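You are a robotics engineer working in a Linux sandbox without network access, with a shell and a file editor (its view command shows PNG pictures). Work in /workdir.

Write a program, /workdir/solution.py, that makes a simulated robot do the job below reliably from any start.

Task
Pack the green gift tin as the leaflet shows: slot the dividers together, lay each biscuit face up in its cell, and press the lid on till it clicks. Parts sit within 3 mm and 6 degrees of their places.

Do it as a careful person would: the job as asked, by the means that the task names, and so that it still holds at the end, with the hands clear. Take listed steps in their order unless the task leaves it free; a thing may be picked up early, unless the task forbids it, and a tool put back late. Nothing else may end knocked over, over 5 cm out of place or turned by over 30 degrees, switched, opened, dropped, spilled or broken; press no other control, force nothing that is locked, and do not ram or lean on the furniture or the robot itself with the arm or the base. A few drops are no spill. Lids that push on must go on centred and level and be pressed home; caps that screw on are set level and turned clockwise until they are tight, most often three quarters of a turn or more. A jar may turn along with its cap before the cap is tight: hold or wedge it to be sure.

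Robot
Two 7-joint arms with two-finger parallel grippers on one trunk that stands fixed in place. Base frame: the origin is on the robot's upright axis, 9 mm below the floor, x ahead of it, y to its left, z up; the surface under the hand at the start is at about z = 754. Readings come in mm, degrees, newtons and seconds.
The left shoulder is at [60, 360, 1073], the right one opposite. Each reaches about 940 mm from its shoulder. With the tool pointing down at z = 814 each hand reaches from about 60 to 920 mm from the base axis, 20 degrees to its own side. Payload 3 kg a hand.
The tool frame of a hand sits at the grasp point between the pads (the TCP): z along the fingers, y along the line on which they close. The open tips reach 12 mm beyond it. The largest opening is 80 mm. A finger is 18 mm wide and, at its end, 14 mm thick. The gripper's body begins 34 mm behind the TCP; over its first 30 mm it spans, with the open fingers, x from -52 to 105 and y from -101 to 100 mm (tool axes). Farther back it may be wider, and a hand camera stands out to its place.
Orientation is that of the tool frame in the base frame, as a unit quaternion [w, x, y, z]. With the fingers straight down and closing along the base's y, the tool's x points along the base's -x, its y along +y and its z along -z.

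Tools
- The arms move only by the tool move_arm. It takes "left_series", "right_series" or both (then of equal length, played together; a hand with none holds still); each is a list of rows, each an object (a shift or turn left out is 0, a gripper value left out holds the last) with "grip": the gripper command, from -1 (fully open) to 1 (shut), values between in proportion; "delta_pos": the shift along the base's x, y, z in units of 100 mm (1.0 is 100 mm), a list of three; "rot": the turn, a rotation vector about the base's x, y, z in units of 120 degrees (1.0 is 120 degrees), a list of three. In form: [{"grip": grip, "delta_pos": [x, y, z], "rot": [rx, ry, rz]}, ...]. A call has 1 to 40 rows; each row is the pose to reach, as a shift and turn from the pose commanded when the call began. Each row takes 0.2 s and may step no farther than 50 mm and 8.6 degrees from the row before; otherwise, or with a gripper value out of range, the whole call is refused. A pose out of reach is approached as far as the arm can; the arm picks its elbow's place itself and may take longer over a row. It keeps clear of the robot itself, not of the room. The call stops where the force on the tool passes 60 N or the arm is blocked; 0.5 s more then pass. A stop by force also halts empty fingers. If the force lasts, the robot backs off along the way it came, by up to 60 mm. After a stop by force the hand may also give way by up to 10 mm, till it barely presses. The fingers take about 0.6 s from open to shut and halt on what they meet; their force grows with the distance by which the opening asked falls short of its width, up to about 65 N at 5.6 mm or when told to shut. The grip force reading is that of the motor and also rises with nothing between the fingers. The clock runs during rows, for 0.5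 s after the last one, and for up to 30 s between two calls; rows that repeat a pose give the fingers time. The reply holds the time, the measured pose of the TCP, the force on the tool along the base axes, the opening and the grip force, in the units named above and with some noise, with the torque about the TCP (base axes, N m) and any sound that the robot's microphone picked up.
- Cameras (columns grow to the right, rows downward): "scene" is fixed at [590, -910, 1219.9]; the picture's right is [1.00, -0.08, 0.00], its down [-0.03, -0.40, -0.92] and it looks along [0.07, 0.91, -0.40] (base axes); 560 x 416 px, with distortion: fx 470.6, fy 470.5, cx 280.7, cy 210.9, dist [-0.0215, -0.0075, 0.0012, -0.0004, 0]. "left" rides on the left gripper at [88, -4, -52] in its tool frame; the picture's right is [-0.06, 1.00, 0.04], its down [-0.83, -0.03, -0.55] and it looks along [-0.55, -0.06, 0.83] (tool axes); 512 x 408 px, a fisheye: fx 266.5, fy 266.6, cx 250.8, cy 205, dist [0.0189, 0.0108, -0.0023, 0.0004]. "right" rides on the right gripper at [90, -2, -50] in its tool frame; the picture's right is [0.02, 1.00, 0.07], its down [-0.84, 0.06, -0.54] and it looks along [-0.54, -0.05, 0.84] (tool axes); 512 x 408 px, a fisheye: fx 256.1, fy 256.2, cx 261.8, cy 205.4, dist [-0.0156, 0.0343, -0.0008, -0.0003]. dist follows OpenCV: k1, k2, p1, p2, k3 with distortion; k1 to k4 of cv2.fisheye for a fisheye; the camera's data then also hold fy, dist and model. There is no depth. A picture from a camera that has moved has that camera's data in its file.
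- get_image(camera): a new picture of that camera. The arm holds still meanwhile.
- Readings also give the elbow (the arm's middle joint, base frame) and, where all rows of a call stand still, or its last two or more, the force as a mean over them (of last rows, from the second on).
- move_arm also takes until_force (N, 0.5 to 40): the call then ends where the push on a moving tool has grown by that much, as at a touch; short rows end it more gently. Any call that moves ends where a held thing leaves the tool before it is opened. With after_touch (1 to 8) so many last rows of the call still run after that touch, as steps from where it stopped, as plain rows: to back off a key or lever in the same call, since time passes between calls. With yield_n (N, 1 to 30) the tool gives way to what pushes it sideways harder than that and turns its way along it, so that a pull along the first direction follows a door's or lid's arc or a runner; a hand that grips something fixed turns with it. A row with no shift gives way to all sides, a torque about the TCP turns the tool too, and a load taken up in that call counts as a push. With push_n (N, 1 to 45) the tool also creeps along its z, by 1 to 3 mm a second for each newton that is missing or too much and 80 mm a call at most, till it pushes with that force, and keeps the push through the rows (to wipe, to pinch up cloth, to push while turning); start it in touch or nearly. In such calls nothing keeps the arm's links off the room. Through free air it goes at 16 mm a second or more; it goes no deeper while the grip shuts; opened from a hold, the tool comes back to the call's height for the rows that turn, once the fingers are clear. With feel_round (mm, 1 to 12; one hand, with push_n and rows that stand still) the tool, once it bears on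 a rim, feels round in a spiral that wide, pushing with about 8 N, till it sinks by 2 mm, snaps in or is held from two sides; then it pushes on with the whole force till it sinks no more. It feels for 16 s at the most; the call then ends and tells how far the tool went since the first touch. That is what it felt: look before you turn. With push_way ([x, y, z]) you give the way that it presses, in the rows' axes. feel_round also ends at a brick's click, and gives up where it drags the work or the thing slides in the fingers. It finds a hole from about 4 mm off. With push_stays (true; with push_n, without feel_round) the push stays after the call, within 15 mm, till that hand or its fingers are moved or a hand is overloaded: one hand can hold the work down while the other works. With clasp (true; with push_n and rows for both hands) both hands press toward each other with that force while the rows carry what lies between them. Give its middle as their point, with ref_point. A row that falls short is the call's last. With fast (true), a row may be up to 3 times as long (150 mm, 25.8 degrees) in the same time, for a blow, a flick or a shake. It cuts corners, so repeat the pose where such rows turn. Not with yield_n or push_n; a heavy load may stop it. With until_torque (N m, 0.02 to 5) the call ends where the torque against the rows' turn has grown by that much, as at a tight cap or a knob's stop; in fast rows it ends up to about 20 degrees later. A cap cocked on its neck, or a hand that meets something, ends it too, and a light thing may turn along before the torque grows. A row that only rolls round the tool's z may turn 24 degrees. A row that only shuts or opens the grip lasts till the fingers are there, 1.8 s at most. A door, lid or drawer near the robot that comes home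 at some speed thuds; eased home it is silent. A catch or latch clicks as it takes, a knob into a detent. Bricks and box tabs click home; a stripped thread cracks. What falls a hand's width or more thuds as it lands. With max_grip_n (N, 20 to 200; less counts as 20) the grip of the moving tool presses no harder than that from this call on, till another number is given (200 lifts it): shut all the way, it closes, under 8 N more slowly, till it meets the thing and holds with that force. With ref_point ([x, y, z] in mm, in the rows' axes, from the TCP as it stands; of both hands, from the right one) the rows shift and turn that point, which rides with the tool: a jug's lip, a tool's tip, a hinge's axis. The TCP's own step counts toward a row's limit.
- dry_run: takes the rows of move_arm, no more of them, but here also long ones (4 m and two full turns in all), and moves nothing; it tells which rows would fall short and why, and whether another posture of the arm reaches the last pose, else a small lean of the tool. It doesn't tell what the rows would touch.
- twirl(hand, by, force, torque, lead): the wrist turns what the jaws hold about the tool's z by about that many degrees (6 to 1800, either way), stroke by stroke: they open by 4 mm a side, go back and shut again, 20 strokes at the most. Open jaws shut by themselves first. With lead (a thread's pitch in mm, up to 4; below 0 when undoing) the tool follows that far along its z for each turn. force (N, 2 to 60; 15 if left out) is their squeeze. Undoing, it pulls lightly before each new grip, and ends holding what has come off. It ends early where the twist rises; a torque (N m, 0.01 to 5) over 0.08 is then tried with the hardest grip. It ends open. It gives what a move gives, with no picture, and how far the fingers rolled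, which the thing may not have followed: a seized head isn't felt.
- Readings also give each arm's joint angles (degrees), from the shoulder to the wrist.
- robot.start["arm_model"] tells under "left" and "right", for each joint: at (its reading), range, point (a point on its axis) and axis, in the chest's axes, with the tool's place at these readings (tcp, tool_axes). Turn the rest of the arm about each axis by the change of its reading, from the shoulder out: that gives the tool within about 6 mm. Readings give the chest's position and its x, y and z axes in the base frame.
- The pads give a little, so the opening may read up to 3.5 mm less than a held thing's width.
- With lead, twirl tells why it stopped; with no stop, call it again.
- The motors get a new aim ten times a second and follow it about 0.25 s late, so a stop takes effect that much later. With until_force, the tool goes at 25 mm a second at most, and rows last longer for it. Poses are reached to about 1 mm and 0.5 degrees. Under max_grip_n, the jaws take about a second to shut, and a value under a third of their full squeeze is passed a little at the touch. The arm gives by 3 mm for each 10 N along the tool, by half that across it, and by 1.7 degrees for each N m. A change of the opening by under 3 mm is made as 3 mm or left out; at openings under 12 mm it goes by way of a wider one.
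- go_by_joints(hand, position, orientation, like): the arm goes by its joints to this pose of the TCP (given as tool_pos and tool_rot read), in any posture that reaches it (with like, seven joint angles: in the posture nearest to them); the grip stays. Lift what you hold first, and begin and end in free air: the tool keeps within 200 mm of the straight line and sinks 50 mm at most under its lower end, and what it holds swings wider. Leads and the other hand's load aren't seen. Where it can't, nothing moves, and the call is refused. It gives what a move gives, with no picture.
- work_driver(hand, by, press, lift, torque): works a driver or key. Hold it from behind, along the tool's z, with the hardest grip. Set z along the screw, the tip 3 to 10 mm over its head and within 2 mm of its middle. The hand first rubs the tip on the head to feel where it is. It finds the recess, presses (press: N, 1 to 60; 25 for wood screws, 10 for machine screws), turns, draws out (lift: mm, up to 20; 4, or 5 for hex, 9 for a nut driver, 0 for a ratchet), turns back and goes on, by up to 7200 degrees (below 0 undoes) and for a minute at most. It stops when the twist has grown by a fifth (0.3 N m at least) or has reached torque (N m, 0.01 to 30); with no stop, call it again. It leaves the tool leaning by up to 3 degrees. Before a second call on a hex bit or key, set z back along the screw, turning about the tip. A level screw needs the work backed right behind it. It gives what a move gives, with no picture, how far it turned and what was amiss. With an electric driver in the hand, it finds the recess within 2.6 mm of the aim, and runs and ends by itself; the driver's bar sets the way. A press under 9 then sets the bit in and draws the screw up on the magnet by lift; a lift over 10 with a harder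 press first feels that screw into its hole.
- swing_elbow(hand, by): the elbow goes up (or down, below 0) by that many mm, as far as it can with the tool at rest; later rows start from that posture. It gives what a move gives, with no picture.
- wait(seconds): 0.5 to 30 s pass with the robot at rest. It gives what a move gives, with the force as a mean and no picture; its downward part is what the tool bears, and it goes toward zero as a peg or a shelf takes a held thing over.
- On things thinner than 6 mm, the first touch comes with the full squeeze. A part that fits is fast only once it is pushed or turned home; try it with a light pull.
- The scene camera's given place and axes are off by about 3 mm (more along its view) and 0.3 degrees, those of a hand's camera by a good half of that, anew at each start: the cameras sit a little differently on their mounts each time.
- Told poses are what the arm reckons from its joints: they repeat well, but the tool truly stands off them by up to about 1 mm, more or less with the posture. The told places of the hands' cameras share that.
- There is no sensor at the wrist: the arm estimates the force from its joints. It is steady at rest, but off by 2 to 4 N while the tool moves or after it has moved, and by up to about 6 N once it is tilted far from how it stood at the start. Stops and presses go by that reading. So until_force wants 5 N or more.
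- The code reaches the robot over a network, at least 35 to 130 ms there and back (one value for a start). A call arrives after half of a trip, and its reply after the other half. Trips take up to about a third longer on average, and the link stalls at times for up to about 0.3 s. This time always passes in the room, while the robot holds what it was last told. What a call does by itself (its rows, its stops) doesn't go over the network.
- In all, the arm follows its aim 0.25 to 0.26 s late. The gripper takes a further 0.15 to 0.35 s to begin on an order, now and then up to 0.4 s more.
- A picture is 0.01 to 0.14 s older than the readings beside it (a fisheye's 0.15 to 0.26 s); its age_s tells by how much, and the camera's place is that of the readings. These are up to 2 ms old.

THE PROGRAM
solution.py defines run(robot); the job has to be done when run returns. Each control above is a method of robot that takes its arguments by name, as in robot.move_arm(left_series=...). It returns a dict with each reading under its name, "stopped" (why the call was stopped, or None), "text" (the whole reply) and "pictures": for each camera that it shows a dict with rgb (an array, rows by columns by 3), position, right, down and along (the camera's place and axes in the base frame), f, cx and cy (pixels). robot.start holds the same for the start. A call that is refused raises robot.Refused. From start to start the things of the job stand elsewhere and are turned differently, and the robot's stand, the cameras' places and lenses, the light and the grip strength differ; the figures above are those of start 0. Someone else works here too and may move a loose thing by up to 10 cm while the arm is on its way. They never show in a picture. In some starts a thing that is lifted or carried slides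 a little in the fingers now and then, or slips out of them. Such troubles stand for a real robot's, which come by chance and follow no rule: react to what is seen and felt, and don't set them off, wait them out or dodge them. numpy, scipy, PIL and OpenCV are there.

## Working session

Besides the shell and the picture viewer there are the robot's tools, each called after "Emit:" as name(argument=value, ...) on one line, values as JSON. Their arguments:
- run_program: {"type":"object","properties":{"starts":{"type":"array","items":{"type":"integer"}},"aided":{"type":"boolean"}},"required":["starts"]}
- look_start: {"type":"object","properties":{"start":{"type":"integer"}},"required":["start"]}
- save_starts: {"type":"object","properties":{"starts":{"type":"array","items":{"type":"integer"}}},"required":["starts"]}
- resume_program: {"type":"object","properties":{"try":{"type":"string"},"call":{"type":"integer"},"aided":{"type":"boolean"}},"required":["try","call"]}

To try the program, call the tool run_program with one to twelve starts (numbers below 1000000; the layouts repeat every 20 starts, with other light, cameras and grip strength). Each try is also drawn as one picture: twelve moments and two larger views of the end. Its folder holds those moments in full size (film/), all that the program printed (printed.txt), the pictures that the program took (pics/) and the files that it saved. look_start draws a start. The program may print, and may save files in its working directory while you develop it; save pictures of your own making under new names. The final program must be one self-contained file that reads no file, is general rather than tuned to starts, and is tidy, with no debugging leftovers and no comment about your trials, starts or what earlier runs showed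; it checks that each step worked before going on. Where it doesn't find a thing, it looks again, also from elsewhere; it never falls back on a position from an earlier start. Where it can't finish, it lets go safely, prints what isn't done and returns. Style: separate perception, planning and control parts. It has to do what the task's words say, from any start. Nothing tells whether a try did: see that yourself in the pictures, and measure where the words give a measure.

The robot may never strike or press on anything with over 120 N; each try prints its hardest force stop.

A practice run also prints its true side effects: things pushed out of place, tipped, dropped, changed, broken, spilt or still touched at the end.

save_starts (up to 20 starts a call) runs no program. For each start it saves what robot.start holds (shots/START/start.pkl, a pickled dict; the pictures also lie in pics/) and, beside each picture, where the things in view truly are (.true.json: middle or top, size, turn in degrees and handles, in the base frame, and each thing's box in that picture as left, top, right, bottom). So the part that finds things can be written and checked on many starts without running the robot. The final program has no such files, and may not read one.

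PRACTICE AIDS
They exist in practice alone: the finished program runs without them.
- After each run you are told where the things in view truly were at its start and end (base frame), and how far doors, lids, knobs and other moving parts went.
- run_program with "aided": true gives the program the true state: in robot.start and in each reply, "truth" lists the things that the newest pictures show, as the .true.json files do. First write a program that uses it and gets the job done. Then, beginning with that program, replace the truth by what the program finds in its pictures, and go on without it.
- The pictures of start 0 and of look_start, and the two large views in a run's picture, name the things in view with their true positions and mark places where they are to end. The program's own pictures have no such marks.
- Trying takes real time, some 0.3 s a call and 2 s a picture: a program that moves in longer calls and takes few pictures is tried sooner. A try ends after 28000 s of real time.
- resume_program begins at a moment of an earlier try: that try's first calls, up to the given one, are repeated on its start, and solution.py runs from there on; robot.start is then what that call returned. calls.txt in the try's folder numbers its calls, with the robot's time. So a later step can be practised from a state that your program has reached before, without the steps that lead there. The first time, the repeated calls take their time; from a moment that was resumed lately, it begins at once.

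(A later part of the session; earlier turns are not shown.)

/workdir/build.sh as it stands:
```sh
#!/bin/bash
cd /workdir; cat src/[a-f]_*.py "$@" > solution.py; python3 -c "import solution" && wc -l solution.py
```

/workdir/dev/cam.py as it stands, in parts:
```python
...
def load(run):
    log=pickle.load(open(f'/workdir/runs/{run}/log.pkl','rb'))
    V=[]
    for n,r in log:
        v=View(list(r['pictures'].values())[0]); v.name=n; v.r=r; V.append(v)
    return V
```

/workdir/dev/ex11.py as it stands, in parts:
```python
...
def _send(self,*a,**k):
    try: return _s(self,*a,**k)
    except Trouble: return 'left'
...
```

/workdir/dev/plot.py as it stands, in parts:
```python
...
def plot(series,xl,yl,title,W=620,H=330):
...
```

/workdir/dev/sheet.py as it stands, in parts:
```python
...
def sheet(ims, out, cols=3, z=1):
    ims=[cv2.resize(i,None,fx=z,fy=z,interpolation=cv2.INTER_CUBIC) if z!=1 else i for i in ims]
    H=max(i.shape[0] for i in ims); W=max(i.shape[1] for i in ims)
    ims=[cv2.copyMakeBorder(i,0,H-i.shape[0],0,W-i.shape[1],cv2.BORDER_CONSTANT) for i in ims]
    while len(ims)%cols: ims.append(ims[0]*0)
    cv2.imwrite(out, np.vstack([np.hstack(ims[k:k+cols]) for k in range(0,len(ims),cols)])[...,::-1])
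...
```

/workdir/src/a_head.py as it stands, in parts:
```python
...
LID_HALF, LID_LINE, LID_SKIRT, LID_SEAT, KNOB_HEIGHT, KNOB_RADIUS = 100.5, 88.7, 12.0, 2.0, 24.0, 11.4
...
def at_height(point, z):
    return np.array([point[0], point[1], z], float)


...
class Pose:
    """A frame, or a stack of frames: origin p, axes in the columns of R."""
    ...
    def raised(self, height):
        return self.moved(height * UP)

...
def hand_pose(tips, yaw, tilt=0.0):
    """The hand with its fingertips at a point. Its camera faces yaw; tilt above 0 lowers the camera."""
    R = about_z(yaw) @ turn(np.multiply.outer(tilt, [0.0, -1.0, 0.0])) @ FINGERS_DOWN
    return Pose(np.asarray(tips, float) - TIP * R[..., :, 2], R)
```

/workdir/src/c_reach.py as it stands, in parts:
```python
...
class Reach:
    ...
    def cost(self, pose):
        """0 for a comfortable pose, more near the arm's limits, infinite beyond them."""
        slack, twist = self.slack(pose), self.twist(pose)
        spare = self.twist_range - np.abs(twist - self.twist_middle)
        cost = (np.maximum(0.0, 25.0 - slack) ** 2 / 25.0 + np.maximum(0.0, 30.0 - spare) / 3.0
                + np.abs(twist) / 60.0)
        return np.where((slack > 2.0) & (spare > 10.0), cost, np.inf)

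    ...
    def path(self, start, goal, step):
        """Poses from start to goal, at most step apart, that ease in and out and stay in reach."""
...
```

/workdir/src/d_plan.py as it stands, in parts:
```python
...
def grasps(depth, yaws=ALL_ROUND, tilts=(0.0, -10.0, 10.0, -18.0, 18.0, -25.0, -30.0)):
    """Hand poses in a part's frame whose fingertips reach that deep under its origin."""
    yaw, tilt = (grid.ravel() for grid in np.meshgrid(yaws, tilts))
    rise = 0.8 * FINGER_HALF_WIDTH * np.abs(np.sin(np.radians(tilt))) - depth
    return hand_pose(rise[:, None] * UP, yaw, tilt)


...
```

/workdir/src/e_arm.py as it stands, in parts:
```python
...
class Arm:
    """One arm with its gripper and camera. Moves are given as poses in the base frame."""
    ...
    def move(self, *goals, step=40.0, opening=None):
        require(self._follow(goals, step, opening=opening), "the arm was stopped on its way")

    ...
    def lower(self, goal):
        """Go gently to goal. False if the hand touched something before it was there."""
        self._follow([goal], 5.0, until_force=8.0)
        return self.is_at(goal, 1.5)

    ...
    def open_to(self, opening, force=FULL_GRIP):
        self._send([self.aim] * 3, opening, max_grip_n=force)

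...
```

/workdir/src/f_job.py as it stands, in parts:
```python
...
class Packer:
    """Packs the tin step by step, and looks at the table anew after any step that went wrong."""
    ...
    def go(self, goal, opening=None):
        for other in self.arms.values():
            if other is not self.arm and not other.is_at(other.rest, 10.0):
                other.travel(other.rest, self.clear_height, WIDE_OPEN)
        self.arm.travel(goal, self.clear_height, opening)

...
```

```bash
cd /workdir && cat > dev/ex12.py <<'E'

def run(robot):
    import pickle
    P=Packer(robot); A=P.arm=P.arms['left']; out=[]; rng=np.random.default_rng(1)
    P.go(hand_pose([640,380,1070],0,-10)); T=robot.get_image(camera='left')['truth']
    tin=[t for t in T+robot.start['truth'] if 'green gift' in t['name']][0]
    lid=[t for t in T+robot.start['truth'] if 'tin lid' in t['name']][0]
    s=tin['size'][0]/194; P.table=tin['foot_top_z'][0]
    top=Pose(at_height(lid['centre'],lid['foot_top_z'][1]),np.eye(3))
    opt=grasps(14.0); g=opt[(A.reach.cost((top*opt).raised(20))+opt.lean/3).argmin()]; h=top*g
    w=2*KNOB_RADIUS*s
    def trial(where,h,ask,cap,o0,rows):
        A._send([h]*2,o0,max_grip_n=200); o=A.opening; t0=REC.log[-1][2]['time_s']
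        A._send([h.raised(0.3*(k+1)/rows+.2) for k in range(rows)],ask,max_grip_n=cap); t1=REC.log[-1][2]['time_s']; a=(A.opening,A.squeeze)
        r=robot.wait(seconds=0.5)
        out.append((where,ask,cap,o,rows,t1-t0,*a,r['left_grip_width'],r['left_grasp_force'],w))
    P.go(h.raised(45),50)
    for n in range(80): trial('air',h.raised(45),41.,(20,200)[n%2],rng.uniform(45,80),1)
    A.open_to(50); A.move(h.raised(18)); A.lower(h)
    for n in range(240): trial('knob',h,w-(1.4,2.5)[n//2%2],(20,200)[n%2],w+rng.uniform(3,30),1+(n%12>7))
    A.open_to(50)
    pickle.dump(out,open('out.pkl','wb'))
E
./build.sh dev/ex12.py dev/rec.py
```

```text
1397 solution.py
```

Emit:
run_program(starts=[112], aided=true)

```text
start 112: the program ran to its end; ended at 1316 s after 968 calls; force stops 0; side effects: none; picture: runs/025_start112/film.png
truly, at the start (base frame, mm): green gift tin middle [698.0, 232.0, 756.0], turned -101.0 degrees; card divider middle [441.0, 521.0, 757.0], turned 88.0 degrees; card divider middle [472.0, 519.0, 757.0], turned 88.0 degrees; card divider middle [504.0, 518.0, 757.0], turned 88.0 degrees; card divider middle [535.0, 517.0, 757.0], turned 88.0 degrees; chocolate sandwich biscuit middle [594.0, -53.0, 748.0], turned -111.0 degrees; chocolate sandwich biscuit middle [564.0, -153.0, 748.0], turned 99.0 degrees; chocolate sandwich biscuit middle [668.0, -226.0, 748.0], turned 59.0 degrees; chocolate sandwich biscuit middle [762.0, -121.0, 748.0], turned -16.0 degrees; apricot sandwich biscuit middle [597.0, -198.0, 748.0], turned 151.0 degrees; apricot sandwich biscuit middle [740.0, -38.0, 748.0], turned 77.0 degrees; apricot sandwich biscuit middle [679.0, -152.0, 748.0], turned 173.0 degrees; apricot sandwich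 biscuit middle [744.0, -209.0, 748.0], turned -156.0 degrees; raspberry sandwich biscuit middle [653.0, -61.0, 748.0], turned 80.0 degrees; gift tin lid middle [660.0, 513.0, 767.0], turned 88.0 degrees; small baking tray middle [669.0, -128.0, 743.0], turned -89.0 degrees
truly, at the end (base frame, mm): green gift tin middle [698.0, 232.0, 756.0], turned -101.0 degrees; card divider middle [441.0, 521.0, 757.0], turned 88.0 degrees; card divider middle [472.0, 519.0, 757.0], turned 88.0 degrees; card divider middle [504.0, 518.0, 757.0], turned 88.0 degrees; card divider middle [535.0, 517.0, 757.0], turned 88.0 degrees; chocolate sandwich biscuit middle [594.0, -53.0, 748.0], turned -111.0 degrees; chocolate sandwich biscuit middle [564.0, -153.0, 748.0], turned 99.0 degrees; chocolate sandwich biscuit middle [668.0, -226.0, 748.0], turned 59.0 degrees; chocolate sandwich biscuit middle [762.0, -121.0, 748.0], turned -16.0 degrees; apricot sandwich biscuit middle [597.0, -198.0, 748.0], turned 151.0 degrees; apricot sandwich biscuit middle [740.0, -38.0, 748.0], turned 77.0 degrees; apricot sandwich biscuit middle [679.0, -152.0, 748.0], turned 173.0 degrees; apricot sandwich biscuit middle [744.0, -209.0, 748.0], turned -156.0 degrees; raspberry sandwich biscuit middle [653.0, -61.0, 748.0], turned 80.0 degrees; gift tin lid middle [660.0, 513.0, 767.0], turned 88.0 degrees; divider board middle [591.0, 515.0, 743.0], turned -92.0 degrees
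```

```bash
cd /workdir && cat dev/plot.py | head -20; python3 - <<'E'
import pickle,sys,numpy as np; sys.path.insert(0,'dev')
from plot import *; from sheet import sheet
o=pickle.load(open('runs/025_start112/out.pkl','rb')); w=o[0][-1]; print(w)
ims=[]
for cap in (20,200):
    q=[x for x in o if x[0]=='air' and x[2]==cap]
    ims.append(plot([([x[3] for x in q],[x[6] for x in q],(255,0,0)),([x[3] for x in q],[x[8] for x in q],(0,0,255))],(40,80,10),(30,80,10),'air cap%d opening vs o0'%cap,450,260))
    ims.append(plot([([x[6] for x in q],[x[7] for x in q],(255,0,0)),([x[8] for x in q],[x[9] for x in q],(0,0,255))],(30,80,10),(0,40,10),'air cap%d force vs opening'%cap,450,260))
for cap in (20,200):
  for p in (1.4,2.5):
    q=[x for x in o if x[0]=='knob' and x[2]==cap and abs(w-x[1]-p)<.1]
    ims.append(plot([([min(x[6]-w,6) for x in q],[x[7] for x in q],(255,0,0)),([min(6,x[8]-w+.1) for x in q],[x[9] for x in q],(0,0,255))],(-4,6,1),(0,40,10),'knob cap%d p%.1f force vs opening'%(cap,p),450,260))
    print(cap,p,np.percentile([x[5] for x in q],[0,50,100]))
sheet(ims,'view/p.png',2)
E
```

```text
import numpy as np,cv2
def plot(series,xl,yl,title,W=620,H=330):
    im=np.full((H,W,3),255,np.uint8)
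    X=lambda x:int(35+(x-xl[0])/(xl[1]-xl[0])*(W-45)); Y=lambda y:int(H-20-(y-yl[0])/(yl[1]-yl[0])*(H-35))
    for x in np.arange(xl[0],xl[1]+1e-6,xl[2]): cv2.line(im,(X(x),Y(yl[0])),(X(x),Y(yl[1])),(225,225,225)); cv2.putText(im,'%g'%round(x,2),(X(x)-8,H-5),0,.38,(0,0,0))
    for y in np.arange(yl[0],yl[1]+1e-6,yl[2]): cv2.line(im,(X(xl[0]),Y(y)),(X(xl[1]),Y(y)),(225,225,225)); cv2.putText(im,'%g'%round(y,2),(2,Y(y)+4),0,.38,(0,0,0))
    for x,y,c in series:
        for a,b in zip(x,y): cv2.circle(im,(X(a),Y(b)),2,c,-1)
    cv2.putText(im,title,(45,12),0,.45,(0,0,0)); return im
21.62474226804124
20 1.4 [0.9 2.  2.9]
20 2.5 [1.1 2.  3.2]
200 1.4 [1.  1.3 2. ]
200 2.5 [1.  1.4 2. ]
```

View /workdir/view/p.png

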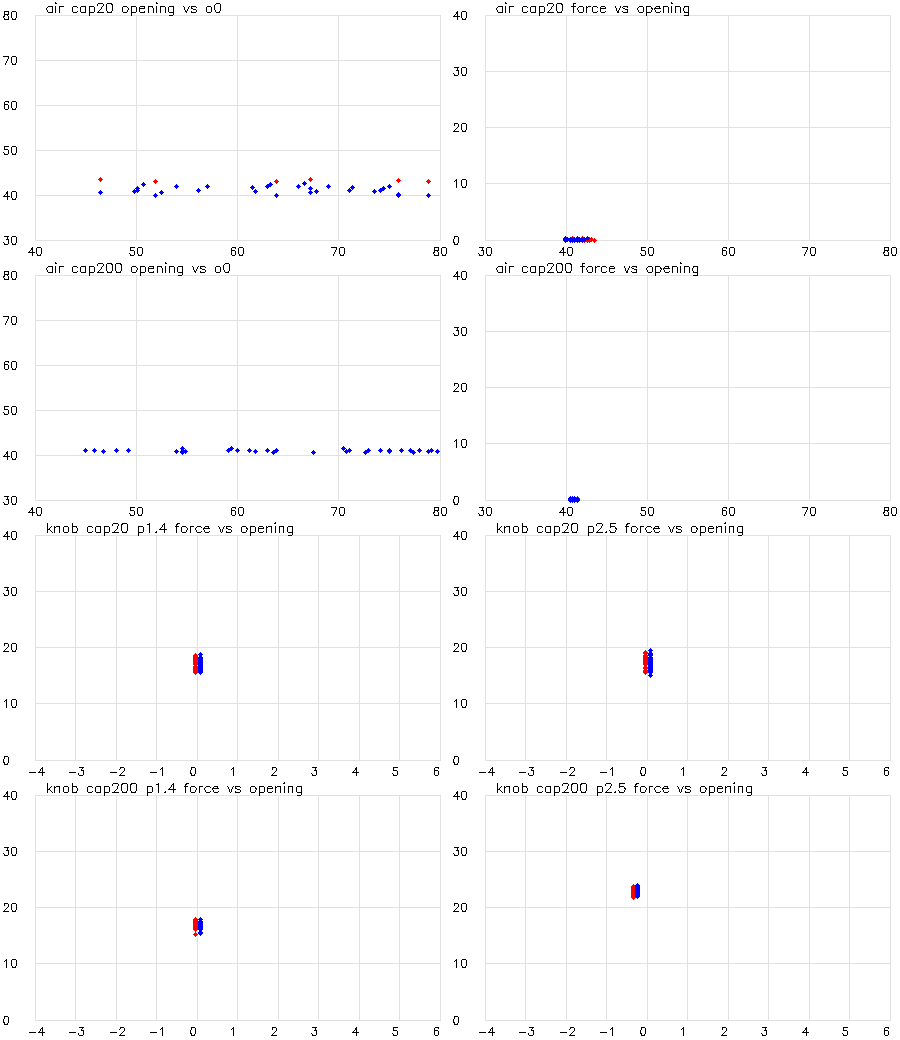

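```bash
cd /workdir && python3 - <<'E'
s=open('dev/ex12.py').read()
s=s.replace("A._send([h]*2,o0,max_grip_n=200);","A._send([h]*2,o0,max_grip_n=200); A._send([h.raised(12)]);")
s=s.replace("[h.raised(0.3*(k+1)/rows+.2) for k in range(rows)]","[h.raised(12-12*(k+1)/rows) for k in range(rows)]")
s=s.replace("w=2*KNOB_RADIUS*s","w=2*KNOB_RADIUS*s+.6").replace("range(240)","range(200)").replace("range(80)","range(60)").replace("1+(n%12>7)","1")
s=s.replace("r=robot.wait(seconds=0.5)","r=robot.wait(seconds=0.5); r2=robot.wait(seconds=0.5)").replace("r['left_grasp_force'],w)","r['left_grasp_force'],r2['left_grip_width'],r2['left_grasp_force'],w)")
open('dev/ex12.py','w').write(s)
E
./build.sh dev/ex12.py dev/rec.py
```

```text
1397 solution.py
```

Emit:
run_program(starts=[112], aided=true)

```text
start 112: the program crashed; ended at 352 s after 315 calls; force stops 0; side effects: gift lid is still touched; picture: runs/026_start112/film.png
truly, at the start (base frame, mm): green gift tin middle [698.0, 232.0, 756.0], turned -101.0 degrees; card divider middle [441.0, 521.0, 757.0], turned 88.0 degrees; card divider middle [472.0, 519.0, 757.0], turned 88.0 degrees; card divider middle [504.0, 518.0, 757.0], turned 88.0 degrees; card divider middle [535.0, 517.0, 757.0], turned 88.0 degrees; chocolate sandwich biscuit middle [594.0, -53.0, 748.0], turned -111.0 degrees; chocolate sandwich biscuit middle [564.0, -153.0, 748.0], turned 99.0 degrees; chocolate sandwich biscuit middle [668.0, -226.0, 748.0], turned 59.0 degrees; chocolate sandwich biscuit middle [762.0, -121.0, 748.0], turned -16.0 degrees; apricot sandwich biscuit middle [597.0, -198.0, 748.0], turned 151.0 degrees; apricot sandwich biscuit middle [740.0, -38.0, 748.0], turned 77.0 degrees; apricot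 sandwich biscuit middle [679.0, -152.0, 748.0], turned 173.0 degrees; apricot sandwich biscuit middle [744.0, -209.0, 748.0], turned -156.0 degrees; raspberry sandwich biscuit middle [653.0, -61.0, 748.0], turned 80.0 degrees; gift tin lid middle [660.0, 513.0, 767.0], turned 88.0 degrees; small baking tray middle [669.0, -128.0, 743.0], turned -89.0 degrees
truly, at the end (base frame, mm): green gift tin middle [698.0, 232.0, 756.0], turned -101.0 degrees; card divider middle [441.0, 521.0, 757.0], turned 88.0 degrees; card divider middle [472.0, 519.0, 757.0], turned 88.0 degrees; card divider middle [504.0, 518.0, 757.0], turned 88.0 degrees; card divider middle [535.0, 517.0, 757.0], turned 88.0 degrees; chocolate sandwich biscuit middle [594.0, -53.0, 748.0], turned -111.0 degrees; chocolate sandwich biscuit middle [564.0, -153.0, 748.0], turned 99.0 degrees; chocolate sandwich biscuit middle [668.0, -226.0, 748.0], turned 59.0 degrees; chocolate sandwich biscuit middle [762.0, -121.0, 748.0], turned -16.0 degrees; apricot sandwich biscuit middle [597.0, -198.0, 748.0], turned 151.0 degrees; apricot sandwich biscuit middle [740.0, -38.0, 748.0], turned 77.0 degrees; apricot sandwich biscuit middle [679.0, -152.0, 748.0], turned 173.0 degrees; apricot sandwich biscuit middle [744.0, -209.0, 748.0], turned -156.0 degrees; raspberry sandwich biscuit middle [653.0, -61.0, 748.0], turned 80.0 degrees; gift tin lid middle [662.0, 513.0, 767.0], turned 88.0 degrees; divider board middle [591.0, 515.0, 743.0], turned -92.0 degrees
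Traceback (most recent call last):
  File "solution.py", line 1393, in run
    try: _run(REC)
         ~~~~^^^^^
  File "solution.py", line 1322, in run
    for n in range(200): trial('knob',h,w-(1.4,2.5)[n//2%2],(20,200)[n%2],w+rng.uniform(3,30),1)
                         ~~~~~^^^^^^^^^^^^^^^^^^^^^^^^^^^^^^^^^^^^^^^^^^^^^^^^^^^^^^^^^^^^^^^^^^
  File "solution.py", line 1316, in trial
    A._send([h.raised(12-12*(k+1)/rows) for k in range(rows)],ask,max_grip_n=cap); t1=REC.log[-1][2]['time_s']; a=(A.opening,A.squeeze)
    ~~~~~~~^^^^^^^^^^^^^^^^^^^^^^^^^^^^^^^^^^^^^^^^^^^^^^^^^^^^^^^^^^^^^^^^^^^^^^
  File "solution.py", line 812, in _send
    raise Trouble("it slipped out of the fingers")
<run_path>.Trouble: it slipped out of the fingers
```

```bash
cd /workdir && cat > dev/g3.py <<'E'
import pickle,sys,numpy as np; sys.path.insert(0,'dev')
from plot import *; from sheet import sheet
o=pickle.load(open(f'runs/{sys.argv[1]}/out.pkl','rb')); w=o[0][-1]; print(w)
ims=[]; C=((6,(255,0,0)),(8,(0,0,255)),(10,(0,160,0)))
for cap in (20,200):
    q=[x for x in o if x[0]=='air' and x[2]==cap]
    ims.append(plot([([x[3] for x in q],[x[k] for x in q],c) for k,c in C],(40,80,10),(30,80,10),'air cap%d opening vs o0'%cap,450,220))
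for cap in (20,200):
  for p in (1.4,2.5):
    q=[x for x in o if x[0]=='knob' and x[2]==cap and abs(w-x[1]-p)<.1]
    ims.append(plot([([min(x[k]-w,5.5)+.04*(k-6) for x in q],[x[k+1] for x in q],c) for k,c in C],(-4,6,1),(0,40,10),'knob cap%d p%.1f force vs opening'%(cap,p),450,220))
    print(cap,p,np.percentile([x[5] for x in q],[0,50,100]))
sheet(ims,'view/p.png',2)
E
python3 dev/g3.py 026_start112
```

```text
Traceback (most recent call last):
  File "/workdir/dev/g3.py", line 3, in <module>
    o=pickle.load(open(f'runs/{sys.argv[1]}/out.pkl','rb')); w=o[0][-1]; print(w)
                  ~~~~^^^^^^^^^^^^^^^^^^^^^^^^^^^^^^^^^^^^
FileNotFoundError: [Errno 2] No such file or directory: 'runs/026_start112/out.pkl'
```

View /workdir/view/p.png

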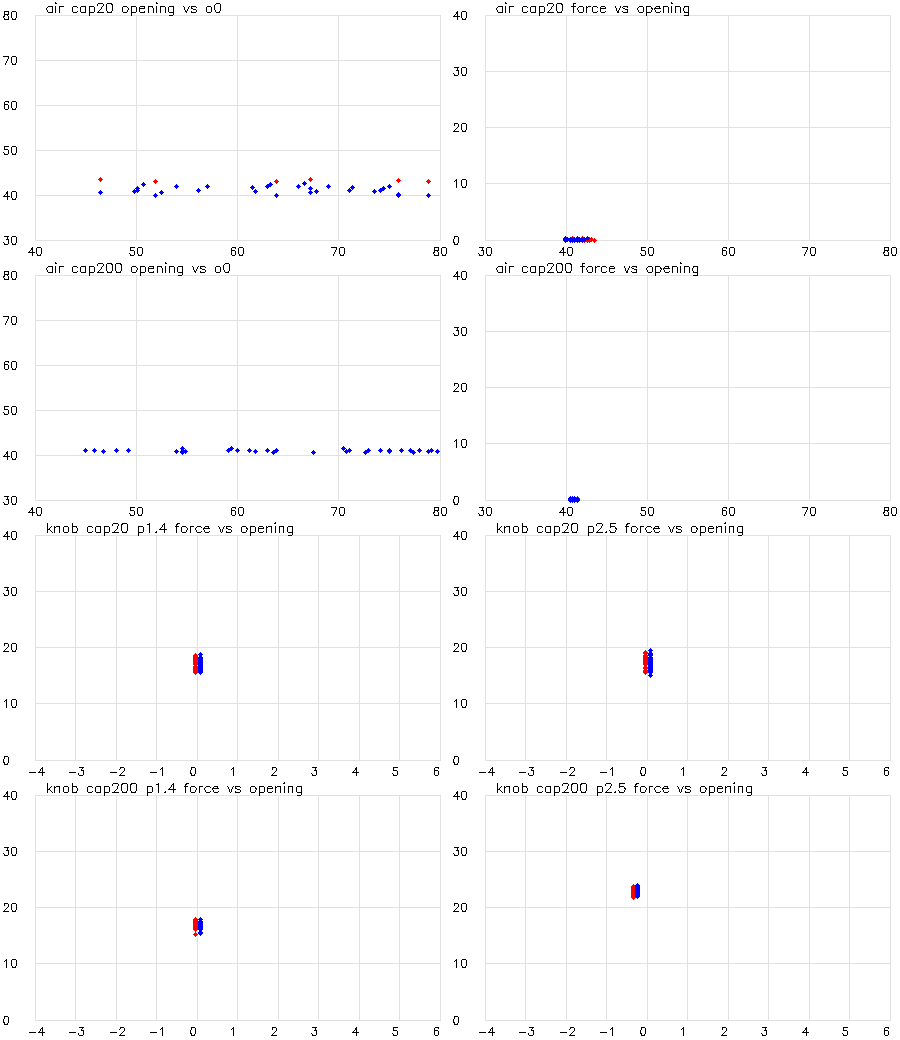

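```bash
cd /workdir && python3 - <<'E'
import pickle
log=pickle.load(open('/workdir/runs/026_start112/rec.pkl','rb'))
for i in list(range(8,40))+list(range(305,316)):
    n,kw,r,_=log[i]; g=kw.get('left_series',[{}])[-1].get('grip')
    print(i,n[:4],g and round(40*(1-g),2),kw.get('max_grip_n'),r.get('left_grip_width'),r.get('left_grasp_force'),r.get('time_s'),r.get('stopped') or '')
E
```

```text
8 wait None None 42.0 0.1 13.6 
9 wait None None 42.0 0.1 14.7 
10 move 78.27 200 78.0 0.1 16.2 
11 move None None 78.0 0.1 17.0 
12 move 41.0 200 41.1 0.0 18.2 
13 wait None None 41.1 0.0 19.3 
14 wait None None 41.1 0.0 20.4 
15 move 50.05 200 50.1 0.0 21.7 
16 move None None 50.1 0.0 22.5 
17 move 41.0 20 41.1 0.0 23.8 
18 wait None None 41.1 0.2 24.8 
19 wait None None 41.1 0.1 26.1 
20 move 78.2 200 78.0 0.0 27.4 
21 move None None 78.0 0.2 28.2 
22 move 41.0 200 41.1 0.1 29.4 
23 wait None None 41.1 0.1 30.5 
24 wait None None 41.1 0.1 31.6 
25 move 55.91 200 56.1 0.1 32.9 
26 move None None 56.1 0.1 33.6 
27 move 41.0 20 42.6 0.1 34.9 
28 wait None None 41.1 0.0 36.0 
29 wait None None 41.1 0.0 37.0 
30 move 59.82 200 60.0 0.0 38.2 
31 move None None 60.0 0.0 38.9 
32 move 41.0 200 41.1 0.1 40.2 
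33 wait None None 41.1 0.1 41.2 
34 wait None None 41.1 0.0 42.3 
35 move 73.97 200 74.1 0.1 43.7 
36 move None None 74.1 0.1 44.4 
37 move 41.0 20 60.3 0.0 45.7 
38 wait None None 44.1 0.1 46.7 
39 wait None None 41.1 0.0 47.8 
305 move 50.0 200 50.1 0.0 340.2 
306 move None None 50.1 0.0 341.1 
307 move None None 50.1 0.0 342.9 
308 move 32.62 200 33.0 0.0 344.2 
309 move None None 33.0 0.1 345.0 
310 move 20.82 20 21.9 18.6 346.2 
311 wait None None 21.6 16.3 347.3 
312 wait None None 21.6 16.8 348.4 
313 move 25.42 200 25.5 0.0 349.8 
314 move None None 25.5 0.1 350.6 
315 move 20.82 200 20.1 58.9 352.2 stopped in row 1 (left hand): the held thing left the tool; the commanded pose is now the measured one
```

```bash
cd /workdir && python3 - <<'E'
import pickle
log=pickle.load(open('/workdir/runs/026_start112/rec.pkl','rb'))
for l in log:
    if l[0]=='get_image': print(l[2].keys(), l[2]['text'], {k:v for k,v in l[2]['pictures']['left'].items() if k!='rgb'})
import numpy as np
for cap in (20,200):
  print(cap,sorted((log[i-1][2]['left_grip_width'],log[i][2]['left_grip_width'],log[i+1][2]['left_grip_width'],log[i+2][2]['left_grip_width'],round(log[i][2]['time_s']-log[i-1][2]['time_s'],1)) for i in range(5,300) if log[i+1][0]=='wait' and log[i][0]!='wait' and log[i][1]['max_grip_n']==cap)[::1 if cap==20 else 3])
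E
```

```text
dict_keys(['stopped', 'text', 'taken', 'truth', 'pictures']) taken {'position': array([ 567.4,  375. , 1148. ]), 'right': array([-0.0264,  0.9995, -0.0201]), 'down': array([0.9119, 0.0323, 0.4092]), 'along': array([ 0.4096, -0.0075, -0.9122]), 'f': 258.7, 'cx': 256.7, 'cy': 198.0, 'fy': 258.8, 'dist': array([ 0.0038,  0.0311, -0.0029, -0.0004]), 'model': 'fisheye', 'age_s': 0.191}
20 [(46.5, 40.5, 40.5, 40.5, 1.2), (49.8, 40.8, 40.8, 40.8, 1.3), (50.1, 41.1, 41.1, 41.1, 1.3), (50.1, 41.1, 41.1, 41.1, 1.3), (50.4, 41.4, 41.4, 41.4, 1.3), (51.9, 42.9, 39.9, 39.9, 1.2), (51.9, 42.9, 39.9, 39.9, 1.3), (52.2, 43.2, 40.2, 40.2, 1.3), (56.1, 42.3, 41.1, 41.1, 1.3), (56.1, 42.6, 41.1, 41.1, 1.3), (57.0, 42.0, 42.0, 42.0, 1.2), (61.5, 46.5, 41.7, 41.7, 1.3), (62.1, 47.1, 41.1, 41.1, 1.3), (63.0, 48.0, 42.0, 42.0, 1.2), (63.0, 48.0, 42.0, 42.0, 1.3), (63.3, 48.6, 42.3, 42.3, 1.2), (63.9, 49.2, 42.9, 39.9, 1.2), (64.2, 49.5, 43.2, 40.2, 1.2), (65.7, 50.7, 41.7, 41.7, 1.3), (66.3, 51.3, 42.3, 42.3, 1.3), (66.3, 54.3, 42.3, 42.3, 1.3), (67.8, 55.8, 40.8, 40.8, 1.3), (69.0, 54.0, 42.0, 42.0, 1.2), (71.1, 59.1, 44.1, 41.1, 1.2), (71.1, 59.1, 44.1, 41.1, 1.2), (74.1, 60.3, 44.1, 41.1, 1.3), (74.7, 60.0, 45.0, 42.0, 1.2), (75.0, 60.0, 45.0, 42.0, 1.2), (75.9, 60.9, 45.9, 39.9, 1.2), (78.3, 63.3, 48.3, 42.3, 1.3)]
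200 [(45.9, 41.1, 41.1, 41.1, 1.2), (49.5, 41.4, 41.4, 41.4, 1.3), (54.3, 41.4, 41.4, 41.4, 1.3), (59.1, 41.1, 41.1, 41.1, 1.3), (63.0, 40.8, 40.8, 40.8, 1.3), (70.2, 41.4, 41.4, 41.4, 1.3), (72.9, 40.8, 40.8, 40.8, 1.2), (73.8, 40.8, 40.8, 40.8, 1.3), (77.4, 41.4, 41.4, 41.4, 1.2), (79.2, 41.1, 41.1, 41.1, 1.3)]
```

```bash
cd /workdir && python3 - <<'E'
s=open('dev/ex12.py').read()
a=s.index("    def trial"); 
s=s[:a]+'''    def trial(mode,ask,o0):
        A._send([h.raised(5*(mode=='move'))]*2,o0,max_grip_n=200); o=A.opening; t0=REC.log[-1][2]['time_s']
        st=A._send([h]*(3 if mode=='three' else 1),ask,**({'max_grip_n':200} if mode=='three' else {})); t1=REC.log[-1][2]['time_s']; a=(A.opening,A.squeeze)
        r=robot.wait(seconds=0.5)
        out.append((mode,round(w-ask,2),round(o-w,1),round(t1-t0,1),*a,r['left_grip_width'],r['left_grasp_force'],st,round(w,2)))
    P.go(h.raised(45),50)
    A.open_to(50); A.move(h.raised(18)); A.lower(h)
    for n in range(300): trial(('move','one','three')[n%3],w-rng.uniform(0,2.5),w+rng.choice([rng.uniform(3,12),rng.uniform(3,57)]))
    A.open_to(50)
    pickle.dump(out,open('out.pkl','wb'))
_s=Arm._send
def _send(self,*a,**k):
    try: return _s(self,*a,**k)
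    except Trouble: return 'left'
Arm._send=_send
'''
open('dev/ex12.py','w').write(s)
E
./build.sh dev/ex12.py dev/rec.py
```

```text
1401 solution.py
```

Emit:
run_program(starts=[112], aided=true)

```text
start 112: the program ran to its end; ended at 1149 s after 908 calls; force stops 0; side effects: none; picture: runs/027_start112/film.png
truly, at the start (base frame, mm): green gift tin middle [698.0, 232.0, 756.0], turned -101.0 degrees; card divider middle [441.0, 521.0, 757.0], turned 88.0 degrees; card divider middle [472.0, 519.0, 757.0], turned 88.0 degrees; card divider middle [504.0, 518.0, 757.0], turned 88.0 degrees; card divider middle [535.0, 517.0, 757.0], turned 88.0 degrees; chocolate sandwich biscuit middle [594.0, -53.0, 748.0], turned -111.0 degrees; chocolate sandwich biscuit middle [564.0, -153.0, 748.0], turned 99.0 degrees; chocolate sandwich biscuit middle [668.0, -226.0, 748.0], turned 59.0 degrees; chocolate sandwich biscuit middle [762.0, -121.0, 748.0], turned -16.0 degrees; apricot sandwich biscuit middle [597.0, -198.0, 748.0], turned 151.0 degrees; apricot sandwich biscuit middle [740.0, -38.0, 748.0], turned 77.0 degrees; apricot sandwich biscuit middle [679.0, -152.0, 748.0], turned 173.0 degrees; apricot sandwich biscuit middle [744.0, -209.0, 748.0], turned -156.0 degrees; raspberry sandwich biscuit middle [653.0, -61.0, 748.0], turned 80.0 degrees; gift tin lid middle [660.0, 513.0, 767.0], turned 88.0 degrees; small baking tray middle [669.0, -128.0, 743.0], turned -89.0 degrees
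truly, at the end (base frame, mm): green gift tin middle [698.0, 232.0, 756.0], turned -101.0 degrees; card divider middle [441.0, 521.0, 757.0], turned 88.0 degrees; card divider middle [473.0, 520.0, 757.0], turned 88.0 degrees; card divider middle [504.0, 518.0, 757.0], turned 88.0 degrees; card divider middle [535.0, 517.0, 757.0], turned 88.0 degrees; chocolate sandwich biscuit middle [594.0, -53.0, 748.0], turned -111.0 degrees; chocolate sandwich biscuit middle [564.0, -153.0, 748.0], turned 99.0 degrees; chocolate sandwich biscuit middle [668.0, -226.0, 748.0], turned 59.0 degrees; chocolate sandwich biscuit middle [762.0, -121.0, 748.0], turned -16.0 degrees; apricot sandwich biscuit middle [597.0, -198.0, 748.0], turned 151.0 degrees; apricot sandwich biscuit middle [740.0, -38.0, 748.0], turned 77.0 degrees; apricot sandwich biscuit middle [679.0, -152.0, 748.0], turned 173.0 degrees; apricot sandwich biscuit middle [744.0, -209.0, 748.0], turned -156.0 degrees; raspberry sandwich biscuit middle [653.0, -61.0, 748.0], turned 80.0 degrees; gift tin lid middle [674.0, 515.0, 767.0], turned 87.0 degrees; divider board middle [591.0, 515.0, 743.0], turned -92.0 degrees
```

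```bash
cd /workdir && cat > dev/g3.py <<'E'
import pickle,sys,numpy as np; sys.path.insert(0,'dev')
from plot import *; from sheet import sheet
o=pickle.load(open(f'runs/{sys.argv[1]}/out.pkl','rb')); w=o[0][-1]; print(w)
ims=[]
for m in ('move','one','three'):
    q=[x for x in o if x[0]==m]
    ims.append(plot([([x[1] for x in q],[x[k] for x in q],c) for k,c in ((7,(0,0,255)),(5,(255,0,0)))],(0,2.5,.5),(0,70,10),m+' force vs pinch',400,220))
    ims.append(plot([([x[1] for x in q],[x[3] for x in q],(0,0,0))],(0,2.5,.5),(0.5,3,.5),m+' dt vs pinch',400,220))
for x in o:
    if x[8] or x[5]>25 or abs(x[5]-x[7])>4: print(*x)
sheet(ims,'view/p.png',2)
E
python3 dev/g3.py 027_start112
```

```text
22.22
move 1.28 10.8 1.8 20.7 60.2 20.7 60.6 left 22.22
one 0.78 47.4 1.6 21.0 60.1 21.0 59.7 left 22.22
three 1.02 4.8 1.4 21.0 61.1 21.0 60.1 left 22.22
one 0.76 7.5 1.5 21.0 60.5 21.0 60.1 left 22.22
three 0.51 5.7 1.6 21.0 59.3 21.0 59.5 None 22.22
move 0.7 55.8 1.3 21.0 61.0 21.0 59.9 None 22.22
three 0.61 14.4 1.2 21.0 59.5 21.0 60.3 left 22.22
one 0.94 6.3 1.2 20.7 59.3 20.7 60.1 left 22.22
move 1.05 3.9 1.5 21.0 60.6 21.0 60.8 left 22.22
one 0.95 9.6 1.4 21.0 59.4 21.0 60.6 left 22.22
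move 0.85 13.5 1.4 21.0 60.4 21.0 60.1 left 22.22
one 0.61 6.6 1.2 21.0 59.3 21.0 59.3 None 22.22
three 0.64 40.5 1.7 21.0 59.7 21.0 59.6 left 22.22
move 0.94 6.6 1.4 21.0 59.9 20.7 60.9 left 22.22
one 1.14 48.6 1.8 21.0 61.0 21.0 60.6 left 22.22
three 0.91 22.8 1.4 21.0 60.3 21.0 60.3 left 22.22
one 0.78 8.1 1.5 21.0 60.5 21.0 60.5 left 22.22
one 1.0 49.2 1.7 20.7 60.5 20.7 60.4 left 22.22
three 0.77 53.7 1.6 20.7 60.2 20.7 59.6 left 22.22
move 0.71 27.3 1.4 21.0 60.4 21.0 60.7 left 22.22
one 0.52 3.9 1.0 21.0 59.3 21.0 59.3 None 22.22
three 0.93 7.5 1.4 21.0 60.1 21.0 60.5 left 22.22
three 0.72 16.5 1.3 21.0 60.5 21.0 60.3 left 22.22
one 0.66 8.4 1.3 21.0 59.0 21.0 59.6 left 22.22
move 1.07 9.3 1.5 21.0 60.4 21.0 60.3 left 22.22
three 1.04 6.9 1.3 21.0 60.6 21.0 61.1 left 22.22
move 1.35 4.5 1.7 20.1 58.5 20.1 59.1 left 22.22
move 1.56 4.8 1.8 20.1 58.9 20.1 58.7 left 22.22
three 2.31 8.7 1.4 19.5 60.4 19.5 60.4 left 22.22
move 1.73 10.5 1.3 19.2 53.8 19.2 54.4 None 22.22
one 2.03 14.1 1.3 19.5 59.2 19.5 58.9 left 22.22
move 2.44 4.2 1.7 18.9 59.7 18.9 59.3 left 22.22
```

View /workdir/view/p.png

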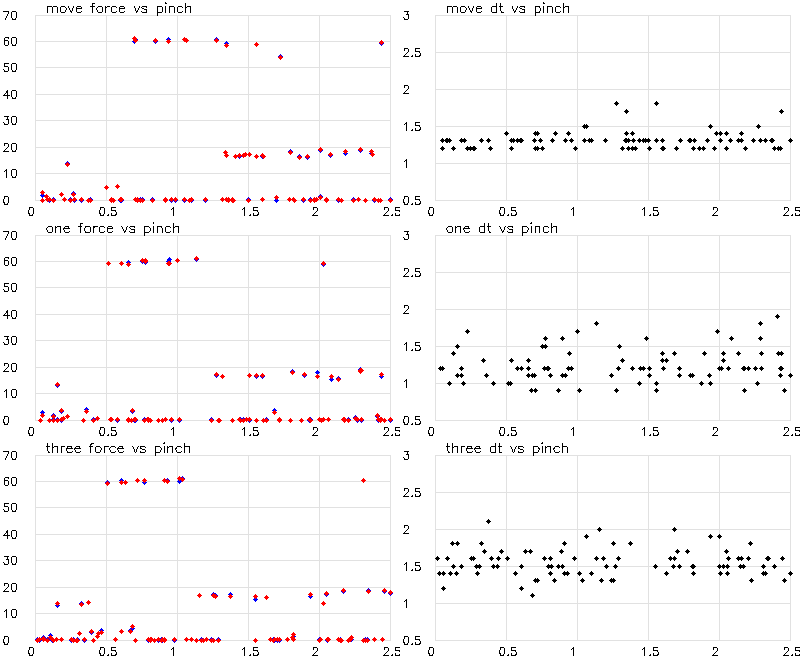

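```bash
cd /workdir && python3 - <<'E'
import pickle,numpy as np
o=pickle.load(open('runs/027_start112/out.pkl','rb'))
S=sorted(o[:200],key=lambda x:x[1])
print(' | '.join('%.2f %.1f %.0f'%(x[1],x[4],x[5]) for x in S if .1<x[1]<1.6))
E
```

```text
0.11 22.2 1 | 0.13 22.2 2 | 0.13 21.9 0 | 0.16 21.6 14 | 0.16 21.6 13 | 0.19 22.2 4 | 0.19 22.2 2 | 0.19 22.2 0 | 0.20 22.2 1 | 0.21 22.2 0 | 0.23 21.6 14 | 0.23 22.5 1 | 0.25 22.5 0 | 0.26 22.2 0 | 0.27 22.2 2 | 0.31 22.2 2 | 0.33 21.6 14 | 0.33 22.2 0 | 0.34 22.2 0 | 0.35 22.2 0 | 0.36 22.2 3 | 0.38 21.6 14 | 0.39 21.6 0 | 0.40 22.2 3 | 0.41 21.9 0 | 0.41 22.2 0 | 0.44 22.2 0 | 0.44 21.9 1 | 0.45 22.2 3 | 0.47 22.2 3 | 0.50 21.9 5 | 0.51 21.0 59 | 0.52 21.0 59 | 0.53 21.9 0 | 0.54 21.3 0 | 0.55 21.9 0 | 0.57 21.3 0 | 0.58 21.9 5 | 0.61 21.0 60 | 0.61 21.0 59 | 0.61 21.6 3 | 0.64 21.0 60 | 0.66 21.0 59 | 0.67 21.6 3 | 0.68 21.9 0 | 0.69 21.9 5 | 0.69 21.6 4 | 0.70 21.0 61 | 0.70 21.6 0 | 0.71 21.0 60 | 0.71 21.9 0 | 0.72 21.0 60 | 0.72 21.6 0 | 0.72 21.9 0 | 0.76 21.0 60 | 0.77 20.7 60 | 0.77 21.3 0 | 0.78 21.0 60 | 0.78 21.0 60 | 0.81 21.6 0 | 0.82 21.0 0 | 0.84 21.9 0 | 0.85 21.0 60 | 0.87 21.9 0 | 0.90 21.9 0 | 0.90 21.0 0 | 0.91 21.0 60 | 0.91 21.0 0 | 0.91 21.0 0 | 0.92 21.3 0 | 0.92 21.0 0 | 0.92 20.7 0 | 0.93 21.0 60 | 0.94 20.7 59 | 0.94 21.0 60 | 0.95 21.0 59 | 0.96 21.3 0 | 0.96 20.7 0 | 0.98 21.3 0 | 1.00 20.7 60 | 1.02 21.0 61 | 1.02 21.3 0 | 1.04 21.0 61 | 1.05 21.0 61 | 1.05 21.3 0 | 1.07 21.0 60 | 1.07 21.6 0 | 1.09 21.3 0 | 1.10 21.6 0 | 1.14 21.0 61 | 1.16 21.6 17 | 1.19 21.3 0 | 1.24 20.7 0 | 1.24 21.0 0 | 1.26 21.6 17 | 1.26 21.0 0 | 1.27 21.6 16 | 1.28 20.7 60 | 1.28 21.6 17 | 1.29 21.3 0 | 1.32 21.6 16 | 1.34 21.6 18 | 1.35 21.6 17 | 1.35 20.1 58 | 1.35 21.3 0 | 1.36 21.3 0 | 1.38 21.6 16 | 1.39 20.4 0 |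 1.39 20.4 0 | 1.41 21.6 17 | 1.44 21.6 17 | 1.45 21.0 0 | 1.45 21.0 0 | 1.47 21.6 17 | 1.48 21.6 17 | 1.51 21.6 17 | 1.51 21.6 17 | 1.51 21.0 0 | 1.55 21.6 16 | 1.56 21.6 16 | 1.56 21.6 17 | 1.56 20.1 59
```

```bash
cd /workdir && python3 - <<'E'
s=open('dev/ex12.py').read()
a=s.index("    def trial"); b=s.index("_s=Arm._send")
s=s[:a]+'''    def trial(cap,ask,o0):
        c=[t for t in REC.log[-1][2]['truth'] if 'tin lid' in t['name']][0]['centre']; h=Pose(at_height(c,top.p[2]),top.R)*g
        A._send([h.raised(5*(cap==20))]*2,o0,max_grip_n=200); o=A.opening; t0=REC.log[-1][2]['time_s']
        st=A._send([h],ask,max_grip_n=cap); t1=REC.log[-1][2]['time_s']; a=(A.opening,A.squeeze)
        r=robot.wait(seconds=0.5) if cap==20 else REC.log[-1][2]
        out.append((cap,round(w-ask,2),round(o-w,1),round(t1-t0,1),*a,r['left_grip_width'],r['left_grasp_force'],st,round(w,2),o0-w))
    P.go(h.raised(45),50)
    A.open_to(50); A.move(h.raised(18)); A.lower(h)
    for n in range(360):
        if n%3==0: trial(200,w-(rng.uniform(0,4) if n%30 else rng.uniform(4,12)),w+rng.uniform(3,12))
        else: trial(20,w-(rng.uniform(0,4) if n%3==1 else w),w+rng.uniform(8,16))
    A.open_to(50)
    pickle.dump(out,open('out.pkl','wb'))
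'''+s[b:]
open('dev/ex12.py','w').write(s)
E
./build.sh dev/ex12.py dev/rec.py; cat > dev/g3.py <<'E'
import pickle,sys,glob,numpy as np; sys.path.insert(0,'dev')
from plot import *; from sheet import sheet
ims=[]
for f in sorted(glob.glob(f'runs/{sys.argv[1]}_*/out.pkl')):
    o=pickle.load(open(f,'rb')); n=f[9:17]
    q=[x for x in o if x[0]==200]
    ims.append(plot([([min(x[1],4+(x[1]-4)/8) for x in q],[x[5] for x in q],(255,0,0))],(0,5,.5),(0,70,10),n+' free: force vs pinch',420,260))
    q=[x for x in o if x[0]==20 and x[1]<9]
    ims.append(plot([([x[1] for x in q],[min(44,x[k]) for x in q],c) for k,c in ((7,(0,0,255)),(5,(255,0,0)))],(0,4,.5),(0,45,5),'cap: force vs pinch',420,260))
    q=[x for x in o if x[0]==20 and x[1]>9]
    ims.append(plot([([-x[10]%3 for x in q],[min(44,x[k]) for x in q],c) for k,c in ((7,(0,0,255)),(5,(255,0,0)))],(0,3,.5),(0,45,5),'cap+shut: force vs step phase',420,260))
sheet(ims,'view/p.png',3)
E
```

```text
1404 solution.py
```

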